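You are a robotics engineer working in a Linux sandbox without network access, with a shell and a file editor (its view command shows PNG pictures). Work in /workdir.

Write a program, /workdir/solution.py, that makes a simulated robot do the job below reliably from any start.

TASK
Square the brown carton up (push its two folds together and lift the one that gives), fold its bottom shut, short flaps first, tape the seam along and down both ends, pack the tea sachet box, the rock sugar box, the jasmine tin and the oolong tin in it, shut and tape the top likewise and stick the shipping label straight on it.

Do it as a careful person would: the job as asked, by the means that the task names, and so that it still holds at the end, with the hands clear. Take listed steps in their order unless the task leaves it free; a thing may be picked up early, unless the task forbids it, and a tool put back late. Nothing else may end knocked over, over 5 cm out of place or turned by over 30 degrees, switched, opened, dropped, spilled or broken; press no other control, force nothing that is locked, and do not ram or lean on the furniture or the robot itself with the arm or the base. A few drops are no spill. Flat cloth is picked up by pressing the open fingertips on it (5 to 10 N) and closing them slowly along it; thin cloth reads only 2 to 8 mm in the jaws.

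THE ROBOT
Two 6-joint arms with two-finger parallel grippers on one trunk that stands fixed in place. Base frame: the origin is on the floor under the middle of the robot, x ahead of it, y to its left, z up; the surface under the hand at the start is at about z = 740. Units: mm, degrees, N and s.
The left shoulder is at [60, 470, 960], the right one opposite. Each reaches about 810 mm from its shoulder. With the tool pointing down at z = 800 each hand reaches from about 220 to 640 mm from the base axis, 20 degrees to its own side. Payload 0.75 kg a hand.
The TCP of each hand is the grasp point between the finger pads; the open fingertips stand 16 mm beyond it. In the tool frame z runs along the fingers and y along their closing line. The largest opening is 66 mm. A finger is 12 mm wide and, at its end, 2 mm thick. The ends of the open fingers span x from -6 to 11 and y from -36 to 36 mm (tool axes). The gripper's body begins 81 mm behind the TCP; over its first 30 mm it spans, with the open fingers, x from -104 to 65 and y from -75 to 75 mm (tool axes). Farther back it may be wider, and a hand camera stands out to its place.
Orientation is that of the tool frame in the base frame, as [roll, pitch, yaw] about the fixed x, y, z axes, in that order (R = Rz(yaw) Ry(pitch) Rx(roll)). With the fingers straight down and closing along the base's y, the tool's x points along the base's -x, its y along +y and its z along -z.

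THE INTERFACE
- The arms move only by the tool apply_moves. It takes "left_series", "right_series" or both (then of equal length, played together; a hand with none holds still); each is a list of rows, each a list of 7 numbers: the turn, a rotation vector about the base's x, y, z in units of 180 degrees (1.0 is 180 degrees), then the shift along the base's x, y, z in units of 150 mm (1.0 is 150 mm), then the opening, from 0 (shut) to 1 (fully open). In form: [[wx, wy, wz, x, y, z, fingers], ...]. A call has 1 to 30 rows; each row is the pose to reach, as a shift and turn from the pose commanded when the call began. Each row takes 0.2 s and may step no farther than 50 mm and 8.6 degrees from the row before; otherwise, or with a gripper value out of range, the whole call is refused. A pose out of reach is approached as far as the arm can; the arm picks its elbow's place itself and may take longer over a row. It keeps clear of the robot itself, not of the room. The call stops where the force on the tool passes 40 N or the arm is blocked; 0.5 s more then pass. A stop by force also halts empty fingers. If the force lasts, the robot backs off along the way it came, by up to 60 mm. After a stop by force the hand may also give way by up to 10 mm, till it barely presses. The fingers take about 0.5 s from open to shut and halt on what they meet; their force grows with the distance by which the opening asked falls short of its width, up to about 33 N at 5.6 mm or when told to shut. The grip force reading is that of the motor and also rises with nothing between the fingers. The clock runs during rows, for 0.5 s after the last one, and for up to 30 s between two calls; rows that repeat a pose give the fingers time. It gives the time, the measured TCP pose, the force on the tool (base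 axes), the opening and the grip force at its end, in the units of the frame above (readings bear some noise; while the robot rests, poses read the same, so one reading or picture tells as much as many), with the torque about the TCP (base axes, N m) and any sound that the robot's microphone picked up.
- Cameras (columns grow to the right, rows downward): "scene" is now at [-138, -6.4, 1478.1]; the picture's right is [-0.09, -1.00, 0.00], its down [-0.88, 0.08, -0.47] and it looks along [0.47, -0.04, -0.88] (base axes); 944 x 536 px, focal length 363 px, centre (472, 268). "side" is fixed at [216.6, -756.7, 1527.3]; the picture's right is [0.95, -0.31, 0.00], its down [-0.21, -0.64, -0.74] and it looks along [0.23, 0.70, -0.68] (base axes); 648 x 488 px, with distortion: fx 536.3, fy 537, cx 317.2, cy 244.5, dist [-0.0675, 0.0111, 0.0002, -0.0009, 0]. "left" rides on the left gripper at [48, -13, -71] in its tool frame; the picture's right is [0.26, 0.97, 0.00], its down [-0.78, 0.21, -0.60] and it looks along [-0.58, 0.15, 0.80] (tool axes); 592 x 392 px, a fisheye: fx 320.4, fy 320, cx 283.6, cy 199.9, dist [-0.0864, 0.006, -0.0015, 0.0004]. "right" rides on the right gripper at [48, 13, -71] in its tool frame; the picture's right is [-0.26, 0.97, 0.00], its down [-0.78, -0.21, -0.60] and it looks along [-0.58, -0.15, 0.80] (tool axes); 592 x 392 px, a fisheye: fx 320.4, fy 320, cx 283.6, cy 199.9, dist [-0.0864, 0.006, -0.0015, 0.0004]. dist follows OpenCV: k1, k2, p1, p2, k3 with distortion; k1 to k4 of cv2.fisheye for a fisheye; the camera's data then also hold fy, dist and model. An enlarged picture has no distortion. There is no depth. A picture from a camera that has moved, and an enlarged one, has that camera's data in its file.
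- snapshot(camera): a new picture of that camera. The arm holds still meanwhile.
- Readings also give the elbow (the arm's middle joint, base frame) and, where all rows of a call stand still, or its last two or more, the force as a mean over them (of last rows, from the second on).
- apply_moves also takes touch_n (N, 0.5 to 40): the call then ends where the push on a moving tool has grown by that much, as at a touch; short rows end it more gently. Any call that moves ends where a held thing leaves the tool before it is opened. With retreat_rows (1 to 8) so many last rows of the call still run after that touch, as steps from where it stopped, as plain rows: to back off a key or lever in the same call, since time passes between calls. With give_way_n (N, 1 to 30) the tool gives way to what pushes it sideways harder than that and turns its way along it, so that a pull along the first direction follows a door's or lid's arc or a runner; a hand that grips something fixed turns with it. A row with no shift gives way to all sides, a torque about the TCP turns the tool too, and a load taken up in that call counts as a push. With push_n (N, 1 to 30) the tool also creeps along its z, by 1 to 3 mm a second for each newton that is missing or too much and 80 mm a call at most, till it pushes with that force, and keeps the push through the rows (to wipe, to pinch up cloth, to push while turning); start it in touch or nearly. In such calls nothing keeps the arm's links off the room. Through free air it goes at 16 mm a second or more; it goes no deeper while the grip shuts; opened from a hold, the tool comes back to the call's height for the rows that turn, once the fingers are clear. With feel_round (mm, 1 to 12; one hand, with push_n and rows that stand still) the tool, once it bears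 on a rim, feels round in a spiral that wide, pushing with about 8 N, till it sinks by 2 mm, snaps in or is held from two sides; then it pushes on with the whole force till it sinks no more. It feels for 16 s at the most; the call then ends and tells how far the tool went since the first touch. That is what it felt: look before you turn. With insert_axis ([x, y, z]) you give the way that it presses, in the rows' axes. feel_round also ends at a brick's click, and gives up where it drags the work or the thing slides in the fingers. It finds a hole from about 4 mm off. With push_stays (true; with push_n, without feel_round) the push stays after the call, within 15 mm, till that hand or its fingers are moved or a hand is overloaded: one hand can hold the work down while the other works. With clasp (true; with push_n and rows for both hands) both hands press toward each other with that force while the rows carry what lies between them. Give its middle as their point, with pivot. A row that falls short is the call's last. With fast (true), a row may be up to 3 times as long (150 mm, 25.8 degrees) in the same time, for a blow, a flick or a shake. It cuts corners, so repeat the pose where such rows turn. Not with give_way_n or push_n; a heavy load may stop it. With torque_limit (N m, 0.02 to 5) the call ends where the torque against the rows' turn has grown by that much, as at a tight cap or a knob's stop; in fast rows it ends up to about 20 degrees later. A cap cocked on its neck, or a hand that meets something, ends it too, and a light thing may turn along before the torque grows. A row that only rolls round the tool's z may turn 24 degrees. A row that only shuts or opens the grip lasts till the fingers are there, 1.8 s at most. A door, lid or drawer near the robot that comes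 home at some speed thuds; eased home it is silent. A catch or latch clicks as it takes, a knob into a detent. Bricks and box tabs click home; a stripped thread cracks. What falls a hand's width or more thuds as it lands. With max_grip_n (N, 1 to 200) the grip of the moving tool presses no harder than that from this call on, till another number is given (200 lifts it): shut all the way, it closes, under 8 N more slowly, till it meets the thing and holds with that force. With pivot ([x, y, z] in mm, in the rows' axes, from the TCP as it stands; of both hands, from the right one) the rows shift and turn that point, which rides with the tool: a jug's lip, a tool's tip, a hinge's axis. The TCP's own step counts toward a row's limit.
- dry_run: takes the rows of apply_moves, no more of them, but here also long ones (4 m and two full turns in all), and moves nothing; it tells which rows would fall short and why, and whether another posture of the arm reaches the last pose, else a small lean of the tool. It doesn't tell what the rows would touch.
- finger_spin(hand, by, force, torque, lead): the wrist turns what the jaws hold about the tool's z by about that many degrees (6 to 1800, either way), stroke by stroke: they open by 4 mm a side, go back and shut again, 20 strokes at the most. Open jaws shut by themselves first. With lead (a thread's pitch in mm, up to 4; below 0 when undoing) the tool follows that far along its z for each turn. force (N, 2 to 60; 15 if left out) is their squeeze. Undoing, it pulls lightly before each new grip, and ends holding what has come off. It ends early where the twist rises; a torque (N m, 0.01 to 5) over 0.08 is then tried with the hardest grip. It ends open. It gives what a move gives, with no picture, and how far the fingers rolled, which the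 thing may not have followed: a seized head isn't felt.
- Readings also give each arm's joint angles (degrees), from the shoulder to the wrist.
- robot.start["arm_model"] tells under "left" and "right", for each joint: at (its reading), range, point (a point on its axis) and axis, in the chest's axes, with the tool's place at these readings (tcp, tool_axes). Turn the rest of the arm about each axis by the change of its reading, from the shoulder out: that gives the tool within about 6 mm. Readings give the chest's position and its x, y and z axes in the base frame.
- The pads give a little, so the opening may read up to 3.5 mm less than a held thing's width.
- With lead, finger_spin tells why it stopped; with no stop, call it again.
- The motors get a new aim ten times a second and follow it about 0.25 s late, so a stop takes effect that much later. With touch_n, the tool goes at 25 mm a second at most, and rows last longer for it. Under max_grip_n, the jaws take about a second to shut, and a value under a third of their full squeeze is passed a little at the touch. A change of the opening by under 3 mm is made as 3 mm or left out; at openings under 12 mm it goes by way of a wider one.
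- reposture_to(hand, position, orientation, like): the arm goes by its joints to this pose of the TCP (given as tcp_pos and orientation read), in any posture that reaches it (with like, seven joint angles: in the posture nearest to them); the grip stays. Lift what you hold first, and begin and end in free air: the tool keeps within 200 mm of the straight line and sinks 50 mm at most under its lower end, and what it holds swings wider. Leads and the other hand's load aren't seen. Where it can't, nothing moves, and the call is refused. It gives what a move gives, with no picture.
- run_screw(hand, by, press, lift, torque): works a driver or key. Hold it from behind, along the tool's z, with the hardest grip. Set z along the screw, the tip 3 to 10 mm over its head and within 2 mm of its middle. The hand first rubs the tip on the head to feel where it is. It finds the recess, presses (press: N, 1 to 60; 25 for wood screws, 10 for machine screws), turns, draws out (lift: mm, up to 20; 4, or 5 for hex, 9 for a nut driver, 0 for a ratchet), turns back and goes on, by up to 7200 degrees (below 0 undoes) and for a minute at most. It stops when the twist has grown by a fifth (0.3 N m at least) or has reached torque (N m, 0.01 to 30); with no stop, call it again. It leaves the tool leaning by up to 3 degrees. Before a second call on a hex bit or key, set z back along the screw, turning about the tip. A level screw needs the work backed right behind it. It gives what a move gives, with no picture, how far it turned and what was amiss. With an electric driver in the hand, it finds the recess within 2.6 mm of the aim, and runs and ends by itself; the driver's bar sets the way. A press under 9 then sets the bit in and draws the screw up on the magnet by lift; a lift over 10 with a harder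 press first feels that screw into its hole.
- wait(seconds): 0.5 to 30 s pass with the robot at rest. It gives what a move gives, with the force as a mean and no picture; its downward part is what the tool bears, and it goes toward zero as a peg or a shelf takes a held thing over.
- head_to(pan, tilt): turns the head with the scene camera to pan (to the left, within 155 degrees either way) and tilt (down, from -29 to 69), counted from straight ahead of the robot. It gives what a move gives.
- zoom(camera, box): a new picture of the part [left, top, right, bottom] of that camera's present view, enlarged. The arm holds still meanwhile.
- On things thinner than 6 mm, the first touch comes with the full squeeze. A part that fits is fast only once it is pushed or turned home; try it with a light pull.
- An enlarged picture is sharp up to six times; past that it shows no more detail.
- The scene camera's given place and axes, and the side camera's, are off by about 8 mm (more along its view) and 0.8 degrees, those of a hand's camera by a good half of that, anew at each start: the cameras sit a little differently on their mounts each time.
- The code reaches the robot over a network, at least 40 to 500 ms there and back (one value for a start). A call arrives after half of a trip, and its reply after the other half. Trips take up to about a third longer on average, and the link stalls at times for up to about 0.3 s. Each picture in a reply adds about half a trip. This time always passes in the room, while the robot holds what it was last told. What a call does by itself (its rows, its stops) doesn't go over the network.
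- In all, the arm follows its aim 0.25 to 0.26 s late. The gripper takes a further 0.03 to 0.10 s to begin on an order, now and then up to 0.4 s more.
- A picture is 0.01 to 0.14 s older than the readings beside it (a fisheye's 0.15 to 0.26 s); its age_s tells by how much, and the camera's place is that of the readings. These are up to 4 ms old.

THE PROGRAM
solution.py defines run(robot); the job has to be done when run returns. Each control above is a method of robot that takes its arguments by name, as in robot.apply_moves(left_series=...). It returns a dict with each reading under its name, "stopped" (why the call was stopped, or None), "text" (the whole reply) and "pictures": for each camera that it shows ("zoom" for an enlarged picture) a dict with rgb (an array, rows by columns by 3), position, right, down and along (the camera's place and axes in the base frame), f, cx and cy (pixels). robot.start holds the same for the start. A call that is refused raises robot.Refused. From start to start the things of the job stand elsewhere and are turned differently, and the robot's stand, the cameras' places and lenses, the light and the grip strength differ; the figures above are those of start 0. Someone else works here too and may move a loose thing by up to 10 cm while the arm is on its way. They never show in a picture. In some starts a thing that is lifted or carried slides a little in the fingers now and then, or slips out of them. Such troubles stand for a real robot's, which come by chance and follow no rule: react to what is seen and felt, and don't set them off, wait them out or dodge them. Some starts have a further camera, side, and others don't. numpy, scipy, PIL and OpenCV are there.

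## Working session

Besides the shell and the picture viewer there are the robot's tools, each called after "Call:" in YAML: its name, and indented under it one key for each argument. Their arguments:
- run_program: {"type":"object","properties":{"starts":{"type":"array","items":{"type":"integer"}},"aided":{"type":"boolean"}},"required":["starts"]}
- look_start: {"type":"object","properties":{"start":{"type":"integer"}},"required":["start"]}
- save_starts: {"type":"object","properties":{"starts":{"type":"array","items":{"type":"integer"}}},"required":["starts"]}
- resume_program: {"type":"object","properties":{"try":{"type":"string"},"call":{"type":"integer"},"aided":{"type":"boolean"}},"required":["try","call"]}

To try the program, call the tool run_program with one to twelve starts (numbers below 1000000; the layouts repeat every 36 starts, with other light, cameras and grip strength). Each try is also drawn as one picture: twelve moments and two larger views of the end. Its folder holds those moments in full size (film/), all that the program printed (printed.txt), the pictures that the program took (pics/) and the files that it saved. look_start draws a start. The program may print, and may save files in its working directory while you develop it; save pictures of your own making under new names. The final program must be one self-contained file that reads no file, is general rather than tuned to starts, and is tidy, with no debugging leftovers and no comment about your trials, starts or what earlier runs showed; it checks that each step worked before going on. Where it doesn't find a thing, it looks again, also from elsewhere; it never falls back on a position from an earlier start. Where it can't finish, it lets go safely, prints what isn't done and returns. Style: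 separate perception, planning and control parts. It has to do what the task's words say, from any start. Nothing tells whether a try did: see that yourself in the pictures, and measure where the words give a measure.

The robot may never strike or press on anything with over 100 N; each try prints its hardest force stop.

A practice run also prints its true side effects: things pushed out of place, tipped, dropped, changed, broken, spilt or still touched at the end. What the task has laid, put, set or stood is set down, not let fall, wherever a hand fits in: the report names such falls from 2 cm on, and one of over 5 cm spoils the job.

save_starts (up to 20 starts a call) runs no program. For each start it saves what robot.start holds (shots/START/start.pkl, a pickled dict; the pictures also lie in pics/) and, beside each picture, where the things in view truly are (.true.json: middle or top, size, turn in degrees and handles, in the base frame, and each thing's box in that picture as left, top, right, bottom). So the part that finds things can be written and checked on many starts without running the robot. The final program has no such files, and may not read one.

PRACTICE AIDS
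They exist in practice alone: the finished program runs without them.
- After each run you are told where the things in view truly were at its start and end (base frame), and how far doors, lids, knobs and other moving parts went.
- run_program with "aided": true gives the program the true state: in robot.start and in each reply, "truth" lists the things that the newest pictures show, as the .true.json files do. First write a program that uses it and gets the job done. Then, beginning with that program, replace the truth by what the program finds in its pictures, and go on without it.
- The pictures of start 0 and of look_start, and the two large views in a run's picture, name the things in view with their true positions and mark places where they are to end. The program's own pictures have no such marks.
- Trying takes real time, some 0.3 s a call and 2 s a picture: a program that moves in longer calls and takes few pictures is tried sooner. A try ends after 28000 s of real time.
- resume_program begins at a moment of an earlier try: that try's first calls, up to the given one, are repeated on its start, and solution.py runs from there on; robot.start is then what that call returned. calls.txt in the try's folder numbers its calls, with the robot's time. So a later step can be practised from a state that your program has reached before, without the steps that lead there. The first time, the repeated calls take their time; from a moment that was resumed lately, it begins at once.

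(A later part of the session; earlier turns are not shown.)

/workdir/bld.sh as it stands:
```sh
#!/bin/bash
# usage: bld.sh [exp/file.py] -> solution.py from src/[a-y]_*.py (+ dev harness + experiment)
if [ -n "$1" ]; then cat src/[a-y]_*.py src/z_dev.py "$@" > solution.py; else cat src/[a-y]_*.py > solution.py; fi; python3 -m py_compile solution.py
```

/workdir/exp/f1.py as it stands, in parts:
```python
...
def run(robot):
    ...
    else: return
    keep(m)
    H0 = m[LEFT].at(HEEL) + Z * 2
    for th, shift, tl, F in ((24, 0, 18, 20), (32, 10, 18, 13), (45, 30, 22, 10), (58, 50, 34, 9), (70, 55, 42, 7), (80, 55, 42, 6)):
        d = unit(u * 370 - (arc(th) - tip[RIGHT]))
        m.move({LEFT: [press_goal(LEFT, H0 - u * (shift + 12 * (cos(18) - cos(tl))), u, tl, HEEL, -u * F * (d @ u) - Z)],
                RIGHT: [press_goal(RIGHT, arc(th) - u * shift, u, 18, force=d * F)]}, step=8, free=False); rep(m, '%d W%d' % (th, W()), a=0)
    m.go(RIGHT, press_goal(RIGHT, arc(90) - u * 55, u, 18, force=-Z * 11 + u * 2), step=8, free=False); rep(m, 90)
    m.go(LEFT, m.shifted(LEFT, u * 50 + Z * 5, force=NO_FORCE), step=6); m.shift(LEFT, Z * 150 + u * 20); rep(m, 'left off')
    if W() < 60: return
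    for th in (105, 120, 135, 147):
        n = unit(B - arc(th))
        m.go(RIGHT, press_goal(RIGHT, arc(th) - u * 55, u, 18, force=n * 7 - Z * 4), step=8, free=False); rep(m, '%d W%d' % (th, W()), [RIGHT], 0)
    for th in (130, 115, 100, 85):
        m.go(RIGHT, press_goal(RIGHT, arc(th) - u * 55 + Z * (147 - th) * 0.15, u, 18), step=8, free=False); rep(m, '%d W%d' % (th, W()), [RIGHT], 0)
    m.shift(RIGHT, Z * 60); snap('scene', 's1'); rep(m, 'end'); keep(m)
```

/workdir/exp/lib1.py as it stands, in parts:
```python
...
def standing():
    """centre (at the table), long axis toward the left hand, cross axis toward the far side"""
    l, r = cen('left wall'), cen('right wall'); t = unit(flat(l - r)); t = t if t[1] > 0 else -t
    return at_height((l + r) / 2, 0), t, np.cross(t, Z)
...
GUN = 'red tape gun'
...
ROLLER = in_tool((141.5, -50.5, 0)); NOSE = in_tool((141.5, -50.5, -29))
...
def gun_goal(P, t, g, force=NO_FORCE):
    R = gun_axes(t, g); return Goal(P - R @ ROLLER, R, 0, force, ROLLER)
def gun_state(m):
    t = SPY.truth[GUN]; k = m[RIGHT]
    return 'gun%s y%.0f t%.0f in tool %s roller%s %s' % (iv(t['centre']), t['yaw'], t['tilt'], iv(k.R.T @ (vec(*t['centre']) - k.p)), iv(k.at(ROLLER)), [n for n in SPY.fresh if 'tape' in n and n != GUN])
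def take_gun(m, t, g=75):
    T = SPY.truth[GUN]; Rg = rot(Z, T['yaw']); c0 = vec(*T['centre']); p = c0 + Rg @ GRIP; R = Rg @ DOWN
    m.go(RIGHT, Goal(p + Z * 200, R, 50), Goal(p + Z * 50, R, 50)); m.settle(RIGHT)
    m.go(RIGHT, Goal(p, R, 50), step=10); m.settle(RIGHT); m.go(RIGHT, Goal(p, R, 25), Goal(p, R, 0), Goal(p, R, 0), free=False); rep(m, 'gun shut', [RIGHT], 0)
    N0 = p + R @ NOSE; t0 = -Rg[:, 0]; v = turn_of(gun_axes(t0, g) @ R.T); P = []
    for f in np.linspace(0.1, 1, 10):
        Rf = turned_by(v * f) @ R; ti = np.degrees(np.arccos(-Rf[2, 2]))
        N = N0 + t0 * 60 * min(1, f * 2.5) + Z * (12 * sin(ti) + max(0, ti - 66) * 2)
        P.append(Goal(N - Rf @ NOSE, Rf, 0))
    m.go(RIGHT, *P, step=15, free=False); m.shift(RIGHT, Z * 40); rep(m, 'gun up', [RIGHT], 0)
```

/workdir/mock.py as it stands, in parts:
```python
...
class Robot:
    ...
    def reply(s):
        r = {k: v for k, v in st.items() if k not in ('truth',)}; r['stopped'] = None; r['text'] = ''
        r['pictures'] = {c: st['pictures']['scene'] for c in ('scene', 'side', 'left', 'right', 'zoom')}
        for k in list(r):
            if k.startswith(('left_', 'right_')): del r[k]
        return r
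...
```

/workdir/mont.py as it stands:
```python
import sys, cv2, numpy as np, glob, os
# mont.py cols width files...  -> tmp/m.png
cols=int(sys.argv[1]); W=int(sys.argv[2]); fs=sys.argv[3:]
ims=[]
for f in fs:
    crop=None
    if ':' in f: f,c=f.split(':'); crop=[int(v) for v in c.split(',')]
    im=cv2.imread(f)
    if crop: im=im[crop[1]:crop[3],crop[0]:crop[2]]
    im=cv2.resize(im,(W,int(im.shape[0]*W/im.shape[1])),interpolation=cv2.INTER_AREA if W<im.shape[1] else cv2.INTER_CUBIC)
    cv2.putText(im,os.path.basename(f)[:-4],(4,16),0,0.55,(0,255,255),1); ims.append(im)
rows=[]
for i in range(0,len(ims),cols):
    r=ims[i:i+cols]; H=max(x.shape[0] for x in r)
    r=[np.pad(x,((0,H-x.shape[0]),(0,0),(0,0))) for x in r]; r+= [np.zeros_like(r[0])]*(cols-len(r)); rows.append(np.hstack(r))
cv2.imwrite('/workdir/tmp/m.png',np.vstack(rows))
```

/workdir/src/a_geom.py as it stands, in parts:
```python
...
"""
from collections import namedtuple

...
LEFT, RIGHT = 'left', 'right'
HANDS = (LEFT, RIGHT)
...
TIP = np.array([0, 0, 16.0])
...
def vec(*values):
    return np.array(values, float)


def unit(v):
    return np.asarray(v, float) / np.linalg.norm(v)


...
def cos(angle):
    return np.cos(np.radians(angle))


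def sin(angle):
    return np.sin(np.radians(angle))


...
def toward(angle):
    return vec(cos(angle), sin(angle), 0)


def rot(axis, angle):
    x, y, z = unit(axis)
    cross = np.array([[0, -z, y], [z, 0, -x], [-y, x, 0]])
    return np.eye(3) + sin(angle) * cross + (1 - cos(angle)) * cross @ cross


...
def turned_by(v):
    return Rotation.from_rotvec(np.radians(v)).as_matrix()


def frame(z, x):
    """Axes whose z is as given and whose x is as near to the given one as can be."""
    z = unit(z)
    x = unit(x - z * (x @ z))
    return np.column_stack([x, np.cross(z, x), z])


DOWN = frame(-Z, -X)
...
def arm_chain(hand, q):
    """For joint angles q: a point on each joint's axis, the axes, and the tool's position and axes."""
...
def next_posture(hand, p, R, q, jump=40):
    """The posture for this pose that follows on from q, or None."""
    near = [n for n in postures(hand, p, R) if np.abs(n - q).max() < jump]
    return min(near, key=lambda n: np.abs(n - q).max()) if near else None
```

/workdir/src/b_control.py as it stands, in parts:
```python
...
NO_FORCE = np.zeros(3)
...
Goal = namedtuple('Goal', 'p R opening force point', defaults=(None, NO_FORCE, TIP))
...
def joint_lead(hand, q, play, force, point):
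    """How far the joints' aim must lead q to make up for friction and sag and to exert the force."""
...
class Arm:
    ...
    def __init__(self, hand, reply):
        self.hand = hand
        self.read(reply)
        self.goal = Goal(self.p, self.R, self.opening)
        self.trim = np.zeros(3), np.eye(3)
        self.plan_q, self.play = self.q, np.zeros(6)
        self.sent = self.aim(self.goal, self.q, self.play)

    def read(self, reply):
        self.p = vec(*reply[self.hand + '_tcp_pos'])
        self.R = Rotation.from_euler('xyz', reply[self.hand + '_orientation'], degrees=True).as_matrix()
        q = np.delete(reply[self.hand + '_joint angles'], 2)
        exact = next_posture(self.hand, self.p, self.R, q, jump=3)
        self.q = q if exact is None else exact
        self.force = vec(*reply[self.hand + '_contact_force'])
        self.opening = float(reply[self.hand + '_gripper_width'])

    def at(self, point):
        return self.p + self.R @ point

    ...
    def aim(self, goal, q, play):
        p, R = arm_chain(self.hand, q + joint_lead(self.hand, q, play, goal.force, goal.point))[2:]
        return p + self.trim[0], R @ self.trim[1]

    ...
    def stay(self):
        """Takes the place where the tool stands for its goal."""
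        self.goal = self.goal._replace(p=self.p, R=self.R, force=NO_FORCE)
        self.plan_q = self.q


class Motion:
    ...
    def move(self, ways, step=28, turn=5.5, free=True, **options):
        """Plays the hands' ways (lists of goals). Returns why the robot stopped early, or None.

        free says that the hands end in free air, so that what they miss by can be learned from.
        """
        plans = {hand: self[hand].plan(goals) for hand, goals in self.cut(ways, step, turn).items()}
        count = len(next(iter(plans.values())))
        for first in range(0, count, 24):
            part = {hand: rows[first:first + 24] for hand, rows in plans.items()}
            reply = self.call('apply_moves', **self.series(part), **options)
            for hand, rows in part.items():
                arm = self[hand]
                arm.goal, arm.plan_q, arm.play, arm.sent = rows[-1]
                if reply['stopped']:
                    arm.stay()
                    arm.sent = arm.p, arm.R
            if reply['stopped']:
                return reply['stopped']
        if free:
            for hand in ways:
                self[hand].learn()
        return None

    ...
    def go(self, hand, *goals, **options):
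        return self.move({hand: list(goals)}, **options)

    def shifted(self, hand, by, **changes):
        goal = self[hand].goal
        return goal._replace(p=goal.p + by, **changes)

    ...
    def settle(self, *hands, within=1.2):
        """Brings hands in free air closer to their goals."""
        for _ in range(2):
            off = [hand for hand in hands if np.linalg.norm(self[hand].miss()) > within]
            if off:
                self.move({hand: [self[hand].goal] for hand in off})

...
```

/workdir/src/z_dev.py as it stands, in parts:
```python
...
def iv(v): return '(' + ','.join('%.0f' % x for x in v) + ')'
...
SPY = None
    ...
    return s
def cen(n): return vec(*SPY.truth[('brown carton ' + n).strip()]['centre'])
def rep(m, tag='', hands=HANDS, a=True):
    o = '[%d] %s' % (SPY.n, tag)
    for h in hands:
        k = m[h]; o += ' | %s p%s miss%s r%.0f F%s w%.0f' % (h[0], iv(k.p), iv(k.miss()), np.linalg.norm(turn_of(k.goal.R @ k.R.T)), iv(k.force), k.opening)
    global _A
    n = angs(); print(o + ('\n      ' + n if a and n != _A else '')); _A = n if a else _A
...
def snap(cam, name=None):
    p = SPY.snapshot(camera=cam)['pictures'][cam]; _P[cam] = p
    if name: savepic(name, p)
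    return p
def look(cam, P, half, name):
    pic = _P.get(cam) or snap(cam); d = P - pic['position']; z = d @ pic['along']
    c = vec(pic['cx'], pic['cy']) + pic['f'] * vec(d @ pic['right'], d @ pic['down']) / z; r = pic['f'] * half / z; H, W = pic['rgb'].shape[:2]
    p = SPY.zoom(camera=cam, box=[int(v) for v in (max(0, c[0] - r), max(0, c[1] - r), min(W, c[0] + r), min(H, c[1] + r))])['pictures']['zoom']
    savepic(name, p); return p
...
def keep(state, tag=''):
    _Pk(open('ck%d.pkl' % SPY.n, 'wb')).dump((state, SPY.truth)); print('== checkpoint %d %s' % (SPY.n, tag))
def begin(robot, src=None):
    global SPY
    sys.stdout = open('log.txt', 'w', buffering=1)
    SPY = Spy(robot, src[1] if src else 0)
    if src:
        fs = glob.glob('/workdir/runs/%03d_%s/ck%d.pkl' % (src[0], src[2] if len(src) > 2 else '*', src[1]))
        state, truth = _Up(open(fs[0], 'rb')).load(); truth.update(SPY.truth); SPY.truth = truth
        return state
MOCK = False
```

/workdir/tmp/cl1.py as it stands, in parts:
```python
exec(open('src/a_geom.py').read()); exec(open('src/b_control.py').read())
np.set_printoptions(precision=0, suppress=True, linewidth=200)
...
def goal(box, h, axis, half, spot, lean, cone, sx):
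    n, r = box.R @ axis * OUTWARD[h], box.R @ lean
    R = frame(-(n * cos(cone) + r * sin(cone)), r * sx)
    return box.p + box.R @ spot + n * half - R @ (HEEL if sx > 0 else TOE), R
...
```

```bash
cd /workdir
cat > src/c_camera.py <<'EOF'


# ======================================================================================
# Perception: pictures and the cameras' calibration
# ======================================================================================

class View:
    """A picture with the place and axes (right, down, along) of its camera."""

    def __init__(self, picture):
        self.rgb = np.ascontiguousarray(picture['rgb'])
        self.position = vec(*picture['position'])
        u, _, v = np.linalg.svd(np.column_stack([picture['right'], picture['down'], picture['along']]))
        self.axes = u @ v
        self.focal = vec(picture['f'], picture.get('fy') or picture['f'])
        self.centre = vec(picture['cx'], picture['cy']) - 0.5
        self.fisheye = vec(*picture['dist']) if picture.get('model') == 'fisheye' else None
        self.size = vec(*self.rgb.shape[1::-1])

    def stretch(self, angle):
        return 1 + sum(k * angle ** (2 * i + 2) for i, k in enumerate(self.fisheye))

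    def project(self, points):
        """The pixels of these points; for a point behind the camera, one far outside of the picture."""
        local = (np.asarray(points) - self.position) @ self.axes
        across, ahead = local[..., :2], local[..., 2:]
        if self.fisheye is None:
            return self.centre + self.focal * across / np.maximum(ahead, 1e-2)
        radius = np.linalg.norm(across, axis=-1, keepdims=True) + 1e-9
        angle = np.arctan2(radius, ahead)
        return self.centre + self.focal * across / radius * angle * self.stretch(np.minimum(angle, 1.4))

    def bearings(self, pixels):
        """The directions of these pixels in the camera's own axes."""
        across = (np.asarray(pixels, float) - self.centre) / self.focal
        radius = np.linalg.norm(across, axis=-1, keepdims=True) + 1e-9
        angle = np.arctan(radius)
        if self.fisheye is not None:
            for _ in range(8):
                angle = radius / self.stretch(angle)
        return np.concatenate([across / radius * np.sin(angle), np.cos(angle)], axis=-1)

    def on_level(self, pixels, z):
        """Where the rays of these pixels meet the level z."""
        rays = self.bearings(pixels) @ self.axes.T
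        return self.position + rays * (z - self.position[2]) / np.minimum(rays[..., 2:], -1e-3)

    def shows(self, pixels, border=2):
        return ((pixels >= border) & (pixels <= self.size - 1 - border)).all(axis=-1)


# A picture as it came, the hand that carried its camera (None for the head), and that arm's joint readings.
Shot = namedtuple('Shot', 'view hand q')


def landmarks(view):
    """Bearings and descriptors of distinctive spots, leaving out the dark parts of the robot."""
    grey = cv2.cvtColor(view.rgb, cv2.COLOR_RGB2GRAY)
    dark = cv2.morphologyEx((view.rgb.max(axis=2) < 0.4 * np.percentile(grey, 90)).astype(np.uint8),
                            cv2.MORPH_OPEN, np.ones((5, 5)))
    spots, marks = cv2.SIFT_create(1200, contrastThreshold=0.02).detectAndCompute(
        grey, 1 - cv2.dilate(dark, np.ones((7, 7))))
    if len(spots) < 12:
        return np.zeros((0, 3)), np.zeros((0, 128), np.float32)
    return view.bearings(vec(*[spot.pt for spot in spots]) - 0.25), np.sqrt(marks / marks.sum(axis=1)[:, None])


def shared(first, second):
    """The bearings of the landmarks that two pictures have in common."""
    none = np.zeros((0, 3)), np.zeros((0, 3))
    if not len(first[0]) or not len(second[0]):
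        return none
    likeness = first[1] @ second[1].T
    best = likeness.argmax(axis=1)
    second_best, top = np.partition(likeness, -2, axis=1)[:, -2:].T
    clear = (1 - top < 0.6 * (1 - second_best)) & (likeness.argmax(axis=0)[best] == np.arange(len(best)))
    a, b = first[0][clear], second[0][best[clear]]
    if len(a) < 10:
        return none
    fits = cv2.findEssentialMat(a[:, :2] / a[:, 2:], b[:, :2] / b[:, 2:], np.eye(3), cv2.RANSAC, 0.999, 0.004)[1]
    return (a[fits[:, 0] > 0], b[fits[:, 0] > 0]) if fits is not None and fits.sum() >= 10 else none


class Calibration:
    """The errors of the joints' readings and of the cameras' mounts.

    They are found as those with which the rays to a landmark from different pictures meet.
    """
    JOINTS = {LEFT: slice(0, 6), RIGHT: slice(6, 12)}
    MOUNTS = {LEFT: slice(12, 18), RIGHT: slice(18, 24), None: slice(24, 30)}
    SPREAD = vec(*[1, 0.5, 0.7, 2.5, 2.5, 2.5] * 2, *[3, 3, 3, 0.3, 0.3, 0.3] * 2, 10, 10, 10, 0.8, 0.8, 0.8)

    def __init__(self):
        self.errors = np.zeros(30)
        self.shots, self.marks, self.pairs = [], [], []

    def offsets(self, hand):
        return self.errors[self.JOINTS[hand]]

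    def placed(self, shot, errors):
        """Where the camera truly was."""
        mount = errors[self.MOUNTS[shot.hand]]
        if shot.hand is None:
            return shot.view.position + mount[:3], turned_by(mount[3:]) @ shot.view.axes
        p0, R0 = arm_chain(shot.hand, shot.q)[2:]
        p, R = arm_chain(shot.hand, shot.q + errors[self.JOINTS[shot.hand]])[2:]
        return p + R @ (R0.T @ (shot.view.position - p0) + mount[:3]), R @ turned_by(mount[3:]) @ R0.T @ shot.view.axes

    def corrected(self, shot):
        view = copy.copy(shot.view)
        view.position, view.axes = self.placed(shot, self.errors)
        return view

    def add(self, shot):
        marks = landmarks(shot.view)
        for index, other in enumerate(self.shots):
            if np.linalg.norm(other.view.position - shot.view.position) > 40:
                self.pairs += [(index, len(self.shots), a, b) for a, b in zip(*shared(self.marks[index], marks))]
        self.shots.append(shot)
        self.marks.append(marks)

    def solve(self):
        """Returns how uncertain the fingertips' places remain."""
        if len(self.pairs) < 100:
            return np.inf
        first, second, a, b = map(np.array, zip(*self.pairs))

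        def misses(errors):
            places, axes = map(np.array, zip(*[self.placed(shot, errors) for shot in self.shots]))
            base = places[second] - places[first]
            u, v = np.einsum('nij,nj->ni', axes[first], a), np.einsum('nij,nj->ni', axes[second], b)
            nu, nv = np.cross(base, u), np.cross(base, v)
            return 320 * np.sum(nu * v, axis=1) / np.sqrt(np.sum(nu ** 2 + nv ** 2, axis=1))

        for reach in (30, 15, 8, 4, 2, 1, 0.7, 0.7, 0.7, 0.7):
            now = misses(self.errors)
            slopes = np.column_stack([(misses(self.errors + step) - now) / 0.01 for step in np.eye(30) * 0.01])
            weights = 1 / (1 + (now / reach) ** 2) ** 2
            normal = slopes.T @ (slopes * weights[:, None]) + np.diag(self.SPREAD ** -2)
            self.errors -= np.linalg.solve(normal, slopes.T @ (weights * now) + self.errors / self.SPREAD ** 2)
        doubt = np.sqrt(np.diag(np.linalg.inv(normal)))
        levers = np.radians([500, 500, 400, 200, 200, 0])
        return max(np.linalg.norm(doubt[part] * levers) for part in self.JOINTS.values())
EOF
sed -i 's/^from collections import namedtuple/import copy\nfrom collections import namedtuple/' src/a_geom.py
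cat > tmp/tc.py <<'EOF'
import pickle, json, time, sys
for f in ('a_geom','c_camera'): exec(open('/workdir/src/%s.py'%f).read())
np.set_printoptions(precision=2, suppress=True, linewidth=200)
def load(b):
    p=json.load(open(b+'.json')); p['rgb']=cv2.imread(b+'.png')[...,::-1]; return View(p)
def tiperr(e,f,data):
    return np.array([np.linalg.norm(arm_chain(h,q+e[Calibration.JOINTS[h]])[2]-arm_chain(h,q+f[Calibration.JOINTS[h]])[2]) for h,k,q,*_ in data])
if __name__=='__main__':
  for s in (31,0,5):
    D='/workdir/runs/055_start%d'%s; data,truth=pickle.load(open(D+'/data.pkl','rb')); out=[]
    for ks in (range(0,14),range(14,20),range(20,26),range(0,4)):
        t0=time.time(); c=Calibration(); c.add(Shot(load(D+'/zoom'),None,None)); c.add(Shot(load(D+'/scene'),None,None))
        for h,k,q,*_ in data:
            if k in ks: c.add(Shot(load(D+'/%s%02d'%(h,k)),h,q))
        t1=time.time(); d=c.solve(); out.append(c.errors); e=tiperr(out[0],c.errors,data)
        print(s,ks,len(c.pairs),'doubt %.1f t %.1f %.1f'%(d,t1-t0,time.time()-t1),'tip diff %.1f max %.1f'%(e.mean(),e.max()),'\n    ',c.errors[:12],c.errors[24:])
    pickle.dump(out[0],open(D+'/cal.pkl','wb'))
EOF
OMP_NUM_THREADS=1 OPENBLAS_NUM_THREADS=1 python3 tmp/tc.py
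```

```text
31 range(0, 14) 25445 doubt 0.4 t 22.1 8.2 tip diff 0.0 max 0.0 
     [-0.6  -0.07  0.39 -1.19  2.91  0.06  1.87 -0.27  0.32 -1.83 -2.24 -0.54] [-7.01 -1.03  1.81 -0.21  0.63  0.74]
31 range(14, 20) 4109 doubt 1.8 t 8.3 2.8 tip diff 1.1 max 1.8 
     [-0.71  0.18  0.16 -1.22  2.9  -0.06  1.81 -0.15  0.17 -1.83 -2.15 -0.51] [-6.67 -1.71 -1.09 -0.15  0.51  0.73]
31 range(20, 26) 5657 doubt 1.3 t 4.3 2.5 tip diff 2.0 max 3.2 
     [-0.95  0.09  0.35 -1.26  2.95  0.05  1.78 -0.08  0.14 -1.91 -2.35 -0.57] [-7.    0.2   1.86 -0.24  0.6   0.8 ]
31 range(0, 4) 2705 doubt 4.3 t 2.8 2.0 tip diff 1.7 max 3.0 
     [-0.57  0.41  0.18 -1.22  2.9  -0.16  1.67 -0.21  0.37 -1.77 -2.22 -0.35] [-6.23  0.63 -0.53 -0.09  0.64  0.49]
0 range(0, 14) 28752 doubt 0.4 t 17.1 9.6 tip diff 0.0 max 0.0 
     [ 0.24  0.   -0.52  1.41 -2.55 -0.69 -1.11 -0.09 -0.46  1.12  0.61  1.24] [ 9.12  1.34 -3.75 -0.17 -1.22 -0.36]
0 range(14, 20) 4164 doubt 1.7 t 8.1 3.2 tip diff 1.0 max 1.8 
     [ 0.26  0.35 -0.83  1.44 -2.46 -0.54 -1.14 -0.04 -0.55  1.12  0.68  1.34] [11.39  0.32 -4.38 -0.17 -1.17 -0.34]
0 range(20, 26) 5738 doubt 1.1 t 4.6 3.3 tip diff 0.6 max 1.0 
     [ 0.2   0.07 -0.58  1.42 -2.53 -0.77 -1.13 -0.26 -0.35  1.15  0.59  1.3 ] [ 7.33  0.01 -0.27 -0.12 -1.16 -0.31]
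0 range(0, 4) 2780 doubt 4.1 t 2.6 2.2 tip diff 3.2 max 4.6 
     [ 0.11 -0.38  0.16  1.33 -2.46 -0.35 -0.75  0.07 -0.48  1.15  0.72  1.38] [10.07  0.16 -2.55 -0.09 -0.74 -0.  ]
5 range(0, 14) 26452 doubt 0.4 t 24.4 8.5 tip diff 0.0 max 0.0 
     [ 1.23  0.2  -0.13 -2.97  2.12 -2.82  0.97  0.44 -0.57 -2.84  3.08  2.5 ] [ 7.8  -5.74 -7.6   0.84 -0.35 -0.75]
5 range(14, 20) 3932 doubt 1.5 t 8.8 2.9 tip diff 0.4 max 0.8 
     [ 1.17  0.27 -0.14 -2.93  2.19 -2.58  0.99  0.47 -0.6  -2.9   3.05  2.27] [ 7.28 -0.77 -9.98  0.51 -0.44 -0.73]
5 range(20, 26) 5373 doubt 1.2 t 5.2 3.1 tip diff 1.3 max 2.4 
     [ 1.27  0.18 -0.25 -3.04  2.2  -2.88  0.81  0.13 -0.4  -2.85  3.13  2.39] [ 3.56 -6.46 -4.33  0.74 -0.48 -0.73]
5 range(0, 4) 2150 doubt 4.4 t 3.4 1.9 tip diff 1.5 max 2.3 
     [ 1.05 -0.02  0.01 -3.02  2.22 -2.81  1.2   0.26 -0.38 -2.96  2.9   2.46] [ 4.83 -1.08 -5.32  0.5  -0.33 -0.77]
```

```bash
cd /workdir && export OMP_NUM_THREADS=1 OPENBLAS_NUM_THREADS=1 && cat > tmp/tc2.py <<'EOF'
exec(open('/workdir/tmp/tc.py').read().split("if __name__")[0])
def rect(v,z,xr,yr,s):
    xs=np.arange(xr[1],xr[0],-1/s); ys=np.arange(yr[1],yr[0],-1/s); G=np.stack(np.broadcast_arrays(xs[:,None],ys[None],z),-1)
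    uv=v.project(G).astype(np.float32); return cv2.remap(v.rgb,uv[...,0],uv[...,1],cv2.INTER_LINEAR)[...,::-1].copy()
ims=[]
for s in (31,0,5):
    D='/workdir/runs/055_start%d'%s; data,T=pickle.load(open(D+'/data.pkl','rb')); c=Calibration(); c.errors=pickle.load(open(D+'/cal.pkl','rb'))
    v=c.corrected(Shot(load(D+'/scene'),None,None)); row=[]
    for n in ('tea sachet box','rock sugar box','oolong tin','shipping label'):
        t=T[n]; p=vec(*t['centre']); z=t['foot_top_z'][1]; im=rect(v,z,(p[0]-75,p[0]+75),(p[1]-75,p[1]+75),2)
        R=rot(Z,t['yaw']); h=vec(*t['size'])/2
        P=[R@vec(a*h[0],b*h[1],0) for a,b in((1,1),(1,-1),(-1,-1),(-1,1))] if 'tin' not in n else [toward(a)*27.5 for a in range(0,360,30)]
        for q in P: cv2.circle(im,(int(150-q[1]*2),int(150-q[0]*2)),2,(255,255,0),-1)
        row.append(im[:300,:300])
    ims.append(np.hstack(row))
cv2.imwrite('/workdir/tmp/m.png',np.vstack(ims))
EOF
python3 tmp/tc2.py
```

```text
(no output)
```

View /workdir/tmp/m.png

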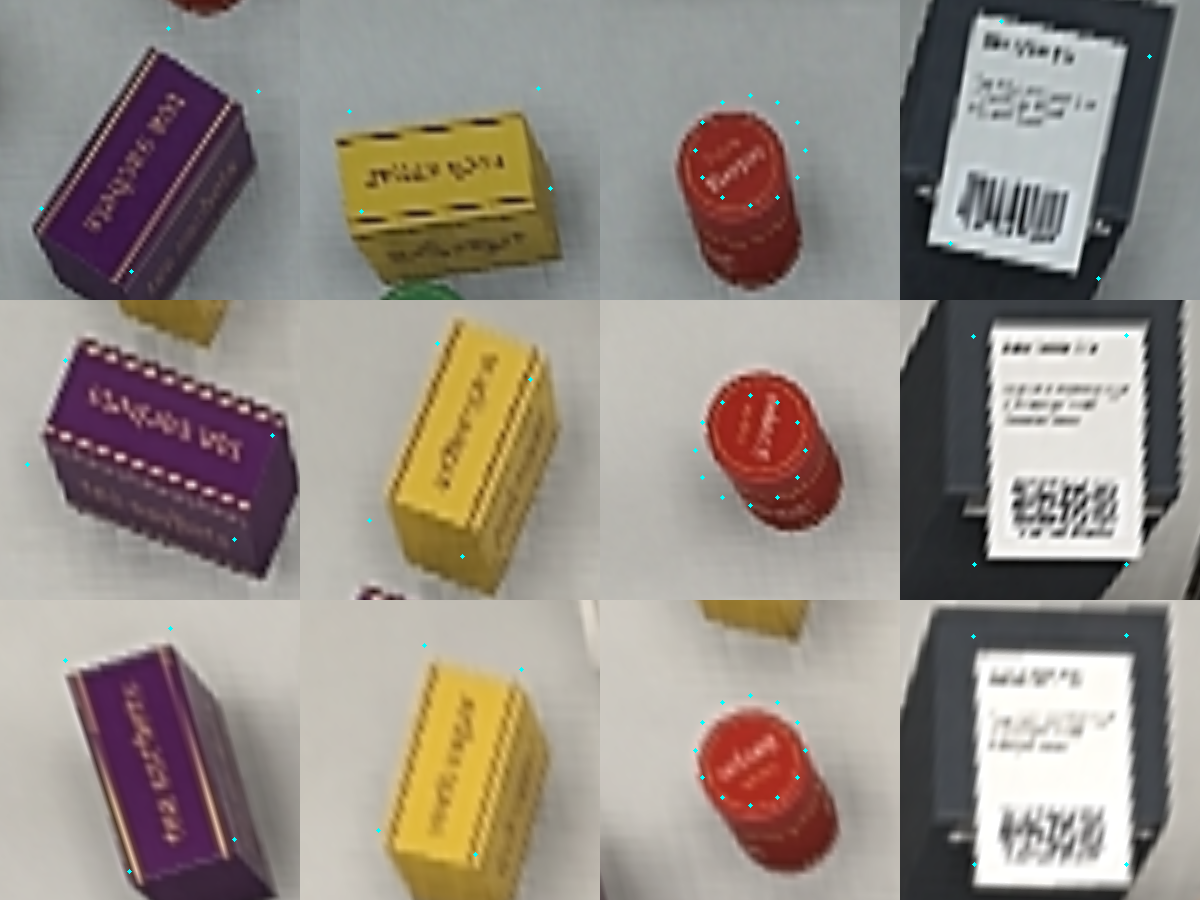

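```bash
cd /workdir && export OMP_NUM_THREADS=1 OPENBLAS_NUM_THREADS=1 && cat > tmp/tc3.py <<'EOF'
exec(open('/workdir/tmp/tc.py').read().split("if __name__")[0])
for s in (31,0,5):
    D='/workdir/runs/055_start%d'%s; data,T=pickle.load(open(D+'/data.pkl','rb')); c=Calibration(); c.errors=pickle.load(open(D+'/cal.pkl','rb'))
    V=[(None,c.corrected(Shot(load(D+'/scene'),None,None)))]+[(h,c.corrected(Shot(load(D+'/%s%02d'%(h,k)),h,q))) for h,k,q,*_ in data]
    for n,hr in (('rock sugar box',(22,32)),('jasmine tin',(55,85)),('tea sachet box',(130,160))):
        p=vec(*T[n]['centre']); out={}
        for h,v in V:
            hsv=cv2.cvtColor(v.rgb,cv2.COLOR_RGB2HSV); M=((hsv[...,0]>=hr[0])&(hsv[...,0]<=hr[1])&(hsv[...,1]>90)&(hsv[...,2]>25)).astype(np.uint8); M=cv2.morphologyEx(M,cv2.MORPH_CLOSE,np.ones((5,5)))
            u=v.project(p)
            if not v.shows(u,35): continue
            k,L=cv2.connectedComponents(M); l=L[int(u[1]),int(u[0])]
            if l==0: continue
            yy,xx=np.nonzero(L==l); b=v.bearings(np.c_[xx,yy]); d=unit(b.mean(0))@v.axes.T; out.setdefault(h,[]).append((v.position,d))
        def tri(R):
            C=np.array([r[0] for r in R]); d=np.array([r[1] for r in R]); M=np.eye(3)-d[:,:,None]*d[:,None]; w=np.ones(len(R))
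            for _ in range(20): x=np.linalg.solve((M*w[:,None,None]).sum(0),np.einsum('n,nij,nj->i',w,M,C)); e=np.linalg.norm(np.einsum('nij,nj->ni',M,x-C),axis=1); w=1/(1+e**2)
            return x
        x=tri(out[LEFT]+out.get(RIGHT,[])); C,d=out[None][0]
        print(s,n,p,'hands-true',x-p,'left only',tri(out[LEFT])-p,'scene ray miss',(x-C)-d*(d@(x-C)))
    print(T['brown carton']['centre'], pickle.load(open('/workdir/shots/%d/start.pkl'%s,'rb'))['chest position'], pickle.load(open('/workdir/shots/%d/start.pkl'%s,'rb'))['arm_model']['left'])
EOF
python3 tmp/tc3.py | cut -c1-900
```

```text
31 rock sugar box [474. 331. 758.] hands-true [-7.84 11.47 12.28] left only [-8.09  9.78  7.54] scene ray miss [6.6  4.64 7.51]
31 jasmine tin [388. 337. 761.] hands-true [-12.16   8.92  -3.42] left only [-6.87  8.19  1.91] scene ray miss [-3.9   1.47 -2.03]
31 tea sachet box [402. 186. 761.] hands-true [-6.4   7.08  8.56] left only [-7.1   8.27 14.42] scene ray miss [-0.36 -2.26 -0.87]
[386.0, -51.0, 742.0] [0.0, 0.0, 960.0] {'at': [39.06, 1.07, 0.0, 86.49, -0.03, 93.02, 38.95], 'range': [[-175.0, 175.0], [-104.0, 70.0], [0.0, 0.0], [2.0, 178.0], [-175.0, 175.0], [-105.0, 126.0], [-175.0, 175.0]], 'point': [[60.0, 470.0, -48.1], [60.0, 470.0, 0.0], [60.0, 470.0, 0.0], [110.6, 428.9, 298.8], [265.8, 303.0, 307.3], [343.3, 240.1, 311.6], [342.5, 240.8, 206.9]], 'axis': [[0.0, 0.0, -1.0], [0.6301, 0.7765, 0.0], [0.0, 0.0, 0.0], [0.6301, 0.7765, 0.0], [-0.7758, 0.6296, -0.0425], [0.6301, 0.7765, 0.0005], [0.0075, -0.0068, 0.9999]], 'slides': [False, False, False, False, False, False, False], 'tcp': [341.9, 241.4, 111.9], 'tool_axes': [[-1.0, 0.0011, 0.0067], [0.0012, 1.0, 0.0068], [-0.0067, 0.0068, -1.0]]}
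0 rock sugar box [637. 204. 758.] hands-true [12.01 -6.68  1.96] left only [ 2.58 -4.84  7.81] scene ray miss [ 0.79 -3.1  -0.02]
0 jasmine tin [385. 105. 761.] hands-true [ 9.17 -6.21  2.7 ] left only [11.24 -8.59  0.18] scene ray miss [-0.95 -0.11 -0.69]Traceback (most recent call last):
  File "/workdir/tmp/tc3.py", line 18, in <module>
    x=tri(out[LEFT]+out.get(RIGHT,[])); C,d=out[None][0]
                                            ~~~^^^^^^
KeyError: None
```

```bash
cd /workdir && export OMP_NUM_THREADS=1 OPENBLAS_NUM_THREADS=1 && cat > tmp/tc4.py <<'EOF'
exec(open('/workdir/tmp/tc.py').read().split("if __name__")[0])
for s in (31,0,5):
    D='/workdir/runs/055_start%d'%s; data,T=pickle.load(open(D+'/data.pkl','rb')); c=Calibration(); c.errors=pickle.load(open(D+'/cal.pkl','rb'))
    names,C0,R0,C,R,cnt,P,ci,pi,ob=pickle.load(open(D+'/ba.pkl','rb')); Q={'%s%02d'%(h,k):(h,q) for h,k,q,*_ in data}
    V=[c.corrected(Shot(load(D+'/'+n),*Q.get(n,(None,None)))) for n in names]; pts=[]
    for j in range(len(P)):
        k=np.where(pi==j)[0]
        if len(k)<3: continue
        Cc=np.array([V[i].position for i in ci[k]]); d=np.array([V[i].axes@o for i,o in zip(ci[k],ob[k])]); M=np.eye(3)-d[:,:,None]*d[:,None]
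        if np.linalg.eigvalsh(M.mean(0))[0]>0.01: pts.append(np.linalg.solve(M.sum(0),np.einsum('nij,nj->i',M,Cc)))
    pts=np.array(pts)
    for n in ('rock sugar box','jasmine tin','oolong tin','tea sachet box','shipping label','brown carton'):
        p=vec(*T[n]['centre']); z=T[n]['foot_top_z'][1]; k=(np.linalg.norm((pts-p)[:,:2],axis=1)<(150 if 'carton' in n else 45))&(np.abs(pts[:,2]-z)<15)
        print(s,n,p[:2],z,np.sort(pts[k,2]-z).round(1)[:14])
EOF
python3 tmp/tc4.py | cut -c1-200
```

```text
31 rock sugar box [474. 331.] 776.0 [-8.5 -6.4 -5.  -3.2 -1.5 -1.4 -1.4 -1.3 -1.2 -1.2 -1.1 -1.1 -0.8 -0.7]
31 jasmine tin [388. 337.] 782.0 [-1.   0.   0.1  0.6  0.6  0.7  0.8  1.   1.1  1.2  2.5]
31 oolong tin [539. 159.] 782.0 [-9.3 -7.2 -5.9 -5.1 -3.7 -2.9  0.5  0.6  0.7  0.7  0.8  0.9  1.1  1.3]
31 tea sachet box [402. 186.] 782.0 [-5.9 -5.3 -4.6 -1.8 -1.4 -1.2 -1.1 -0.9 -0.8 -0.8 -0.6 -0.4 -0.4 -0.3]
31 shipping label [ 653. -323.] 816.0 [-9.4 -4.7 -2.4 -2.4 -2.1 -1.9 -1.8 -1.4 -1.  -0.1  0.6  0.7  0.8  0.8]
31 brown carton [386. -51.] 743.0 [-1.3 -0.5 -0.2  0.1  0.7  0.8  1.4  3.   3.1  3.5  3.9  5.1  5.2  5.4]
0 rock sugar box [637. 204.] 776.0 [-13.4 -13.2 -13.  -10.8  -9.3  -8.4  -6.3  -5.6  -0.6   1.8   1.9   2.5   2.5   2.6]
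0 jasmine tin [385. 105.] 782.0 [-11.9 -11.6  -8.3  -4.3   0.9   1.1   1.1   1.5   1.6   1.7   1.8   1.9   2.2   2.4]
0 oolong tin [354. 281.] 782.0 [0.5 1.  1.1 1.8 1.9]
0 tea sachet box [507. 210.] 782.0 [-12.2  -2.1  -1.    0.7   0.7   1.6   1.6   1.7   2.    2.    2.1   2.2   2.3   2.4]
0 shipping label [ 585. -450.] 816.0 [-1.6  1.7  2.1  2.1  2.1  2.4  2.7  3.5  4.4  4.4  5.1  5.2  5.6  6.8]
0 brown carton [ 457. -105.] 743.0 [-9.5 -5.  -3.9 -1.3 -0.9  0.3  3.3  4.2  4.6  6.2  7.2  7.5  7.6  8.4]
5 rock sugar box [562. 319.] 776.0 [-14.5 -14.   -7.3  -7.2  -7.2  -4.5  -4.3  -1.7  -0.9  -0.2   0.3   1.    1.    1.2]
5 jasmine tin [309. 283.] 782.0 [1.5 2.1 2.5 2.5 2.8]
5 oolong tin [415. 312.] 782.0 [-0.  -0.   0.9  1.2  1.2  1.3  1.4  1.5  1.6  2.   5.2]
5 tea sachet box [346. 427.] 782.0 []
5 shipping label [ 535. -300.] 816.0 [-5.3 -5.3 -3.2 -2.9 -2.8 -2.7 -2.5 -2.4 -2.3 -2.2 -2.  -1.7 -1.7 -1.7]
5 brown carton [380.  45.] 743.0 [-1.7 -0.2  1.2  2.2  2.5  4.   4.2  6.6  7.3  7.6  8.1  8.1  8.6  8.6]
```

```bash
cd /workdir
python3 mont.py 6 315 $(for s in $(seq 0 35); do echo shots/$s/pics/000_scene.png:200,0,760,300; done) && python3 -c "
import cv2; a=cv2.imread('/workdir/tmp/m.png'); print(a.shape)"; sed -n 12,40p tmp/lay.py
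```

```text
(1008, 1890, 3)
        T=things(s); im=np.full((H,W,3),255,np.uint8)
        cv2.rectangle(im,px(100,600),px(165,-600),(90,90,90),-1); cv2.line(im,px(100,0),px(850,0),(200,200,200)); cv2.line(im,px(400,700),px(400,-700),(200,200,200))
        def box(c,sz,yaw,col,fill=-1):
            R=rot(Z,yaw); P=[A(*c)+R@A(a*sz[0]/2,b*sz[1]/2,0) for a,b in((1,1),(1,-1),(-1,-1),(-1,1))]
            cv2.fillPoly(im,[np.array([px(*p[:2]) for p in P])],col)
        for n,t in T.items():
            if n=='brown carton': box(A(*t['centre'])+rot(Z,t['yaw'])@A(75,0,0),(370,250),t['yaw'],(90,150,200))
            elif 'carton' in n and 'size' not in t or 'inside' in n: continue
            elif 'size' in t and 'centre' in t:
                col={'tea':(150,40,130),'roc':(0,200,230),'jas':(0,150,0),'ool':(0,0,200),'shi':(230,230,180),'lab':(60,40,40),'red':(120,120,255)}.get(n[:3],(170,170,170))
                box(t['centre'],t['size'],t['yaw'],col)
        cv2.putText(im,str(s),(2,14),0,0.5,(0,0,0),1); cv2.rectangle(im,(0,0),(W-1,H-1),(0,0,0)); ims.append(im)
    cv2.imwrite('/workdir/tmp/m.png',np.vstack([np.hstack(ims[i:i+6]) for i in range(0,36,6)]))
```

View /workdir/tmp/m.png

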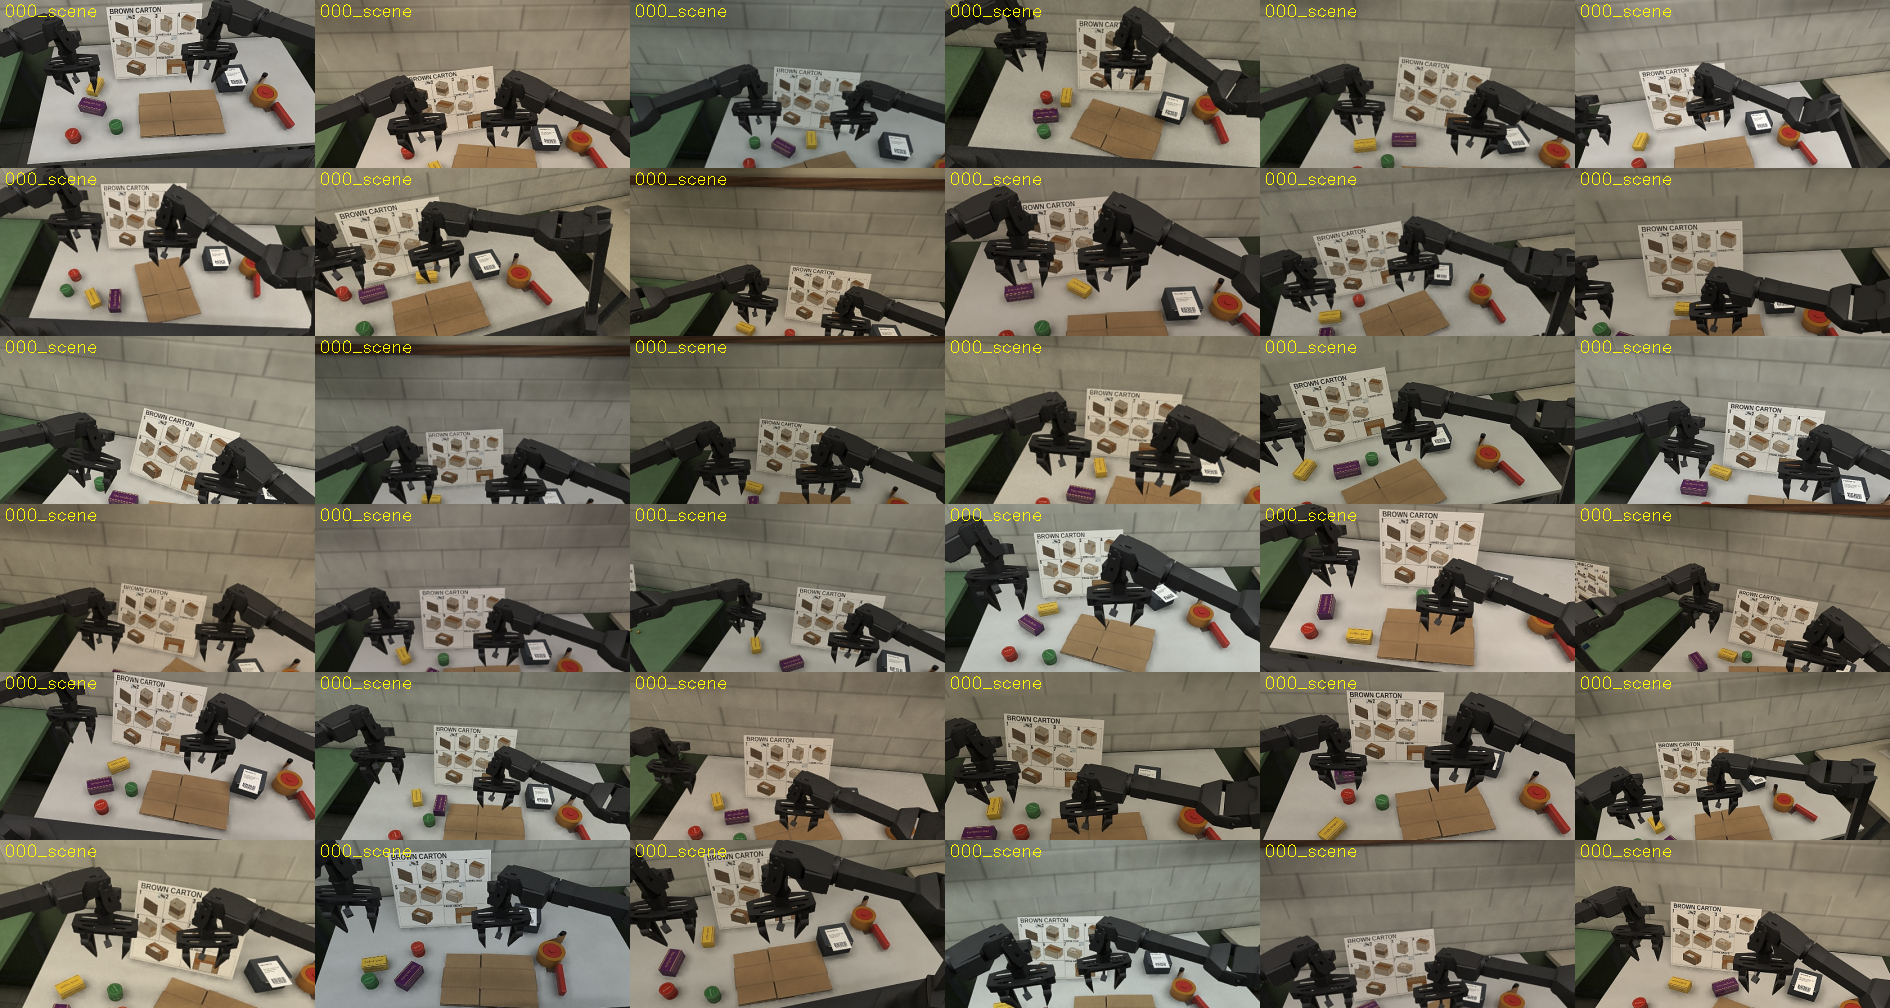

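```bash
cd /workdir && python3 - <<'EOF'
import re
s=open('src/b_control.py').read()
s=s.replace('''        self.hand = hand
        self.read(reply)
''','''        self.hand = hand
        self.offsets = np.zeros(6)
        self.read(reply)
''')
s=s.replace('''        self.p = vec(*reply[self.hand + '_tcp_pos'])
        self.R = Rotation.from_euler('xyz', reply[self.hand + '_orientation'], degrees=True).as_matrix()
        q = np.delete(reply[self.hand + '_joint angles'], 2)
        exact = next_posture(self.hand, self.p, self.R, q, jump=3)
        self.q = q if exact is None else exact
''','''        self.told = (vec(*reply[self.hand + '_tcp_pos']),
                     Rotation.from_euler('xyz', reply[self.hand + '_orientation'], degrees=True).as_matrix())
        rough = np.delete(reply[self.hand + '_joint angles'], 2)
        exact = next_posture(self.hand, *self.told, rough, jump=3)
        self.q = (rough if exact is None else exact) + self.offsets
        self.p, self.R = arm_chain(self.hand, self.q)[2:]
''')
s=s.replace('''    def at(self, point):''','''    def calibrate(self, offsets):
        """From now on, poses are those that the arm truly has if its joints are that far beyond their readings."""
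        change, self.offsets = offsets - self.offsets, offsets.copy()
        self.q, self.plan_q = self.q + change, self.plan_q + change
        self.p, self.R = arm_chain(self.hand, self.q)[2:]
        p, R = arm_chain(self.hand, self.plan_q)[2:]
        self.goal = self.goal._replace(p=p, R=R)

    def at(self, point):''')
s=s.replace('''        p, R = arm_chain(self.hand, q + joint_lead(self.hand, q, play, goal.force, goal.point))[2:]''','''        p, R = arm_chain(self.hand, q - self.offsets + joint_lead(self.hand, q, play, goal.force, goal.point))[2:]''')
s=s.replace('''                if reply['stopped']:
                    arm.stay()
                    arm.sent = arm.p, arm.R
            if reply['stopped']:
                return reply['stopped']
''','''            if reply['stopped']:
                if 'now the measured one' in reply['stopped']:
                    for arm in self.arms.values():
                        arm.stay()
                        arm.sent = arm.told
                return reply['stopped']
''')
open('src/b_control.py','w').write(s)
s=open('src/z_dev.py').read()
s=s.replace("def cen(n): return vec(*SPY.truth[('brown carton ' + n).strip()]['centre'])","""TF = (0.7, vec(-3, 2, 0))
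def tf(p): return rot(Z, TF[0]) @ vec(*p) + TF[1]
def cen(n): return tf(SPY.truth[('brown carton ' + n).strip()]['centre'])
def inject(m):
    c = Calibration(); c.errors = pickle.load(open('/workdir/runs/055_start31/cal.pkl', 'rb'))
    for h in HANDS:
        m[h].__dict__.setdefault('offsets', np.zeros(6)); m[h].calibrate(c.offsets(h))""")
open('src/z_dev.py','w').write(s)
s=open('exp/lib1.py').read()
s=s.replace("iv(k.R.T @ (vec(*t['centre']) - k.p))","iv(k.R.T @ (tf(t['centre']) - k.p))").replace("Rg = rot(Z, T['yaw']); c0 = vec(*T['centre'])","Rg = rot(Z, T['yaw'] + TF[0]); c0 = tf(T['centre'])")
open('exp/lib1.py','w').write(s)
EOF
grep -h "STOP" runs/0*/log.txt | sed 's/.*STOP//; s/[0-9]\+/N/g' | sort | uniq -c | sort -rn | cut -c1-260 | head
cat > exp/f12.py <<'EOF'
def run(robot):
    global ROLLER
    m = begin(robot, (54, 175)); inject(m); snap('scene'); print(gun_state(m))
    c, t, n = standing(); H = 919
    k = m[RIGHT]; g = k.R.T @ (tf(SPY.truth[GUN]['centre']) - k.p)
    if not MOCK: ROLLER = g + DOWN.T @ vec(141.5, -50.5, 0)
    def A(z, o, F, lean=15):
        R = frame(-(Z * cos(lean) + t * sin(lean)), t)
        return Goal(c + t * 75 + Z * (H + z) - R @ TIP, R, o, -Z * F)
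    m.go(LEFT, A(55, 66, 0)); m.settle(LEFT); snap('left', 'a0'); rep(m, 'over', [LEFT])
    m.go(LEFT, A(35, 66, 3), A(15, 56, 12), A(0, 50, 18), step=8, free=False); rep(m, 'astride', [LEFT]); snap('scene'); print(gun_state(m))
    c, t, n = standing()
    def P(s, z): return c + t * s + Z * (H + z)
    def S(tag): rep(m, tag, [RIGHT]); print('     ', gun_state(m), iv(m[LEFT].force))
    m.go(RIGHT, gun_goal(P(-150, -55), t, 140)); m.settle(RIGHT); S('pre'); keep(m)
    m.go(RIGHT, gun_goal(P(-125.5, -55), t, 140), gun_goal(P(-125.5, -55), t, 140, t * 6), step=5, free=False); S('on')
    for z in (-35, -15, 0):
        m.go(RIGHT, gun_goal(P(-125.5, z), t, 140, t * 6), step=6, free=False); S(z)
    m.go(RIGHT, *[gun_goal(P(-113.5 - 12 * cos(a), 12 * sin(a)), t, 140 - a * 0.5, (t * cos(a) - Z * sin(a)) * 6) for a in (15, 30, 45, 60, 75, 90)], step=6, turn=4, free=False); S('corner')
    for s in (-90, -60, -30):
        m.go(RIGHT, gun_goal(P(s, 12), t, 95, -Z * 9), step=8, free=False); S(s)
    snap('scene'); look('scene', P(-60, 0), 130, 'a1'); snap('left', 'a2'); keep(m)
    m.go(LEFT, m.shifted(LEFT, Z * 60, force=NO_FORCE), step=10); rep(m, 'left off'); snap('left', 'a3'); keep(m)
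EOF
./bld.sh exp/lib1.py exp/f12.py && python3 mock.py 31 | tail -1
```

```text
      4  stopped in row N (left hand): the arm was blocked (hand on something outside); the commanded pose is now the measured one
      3  stopped in row N (left hand): the force on the tool passed its limit at N N (the readings are from after the stop); the commanded pose is now the mea
      2  stopped in row N (right hand): the force on the tool passed its limit at N
      1  stopped in row N (right hand): the force on the tool passed its limit at N N (the readings are from after the stop); the commanded pose is now the me
      1  stopped in row N (left hand): the force on the tool changed by as much as w
mock ok: calls 19 rows 82
```

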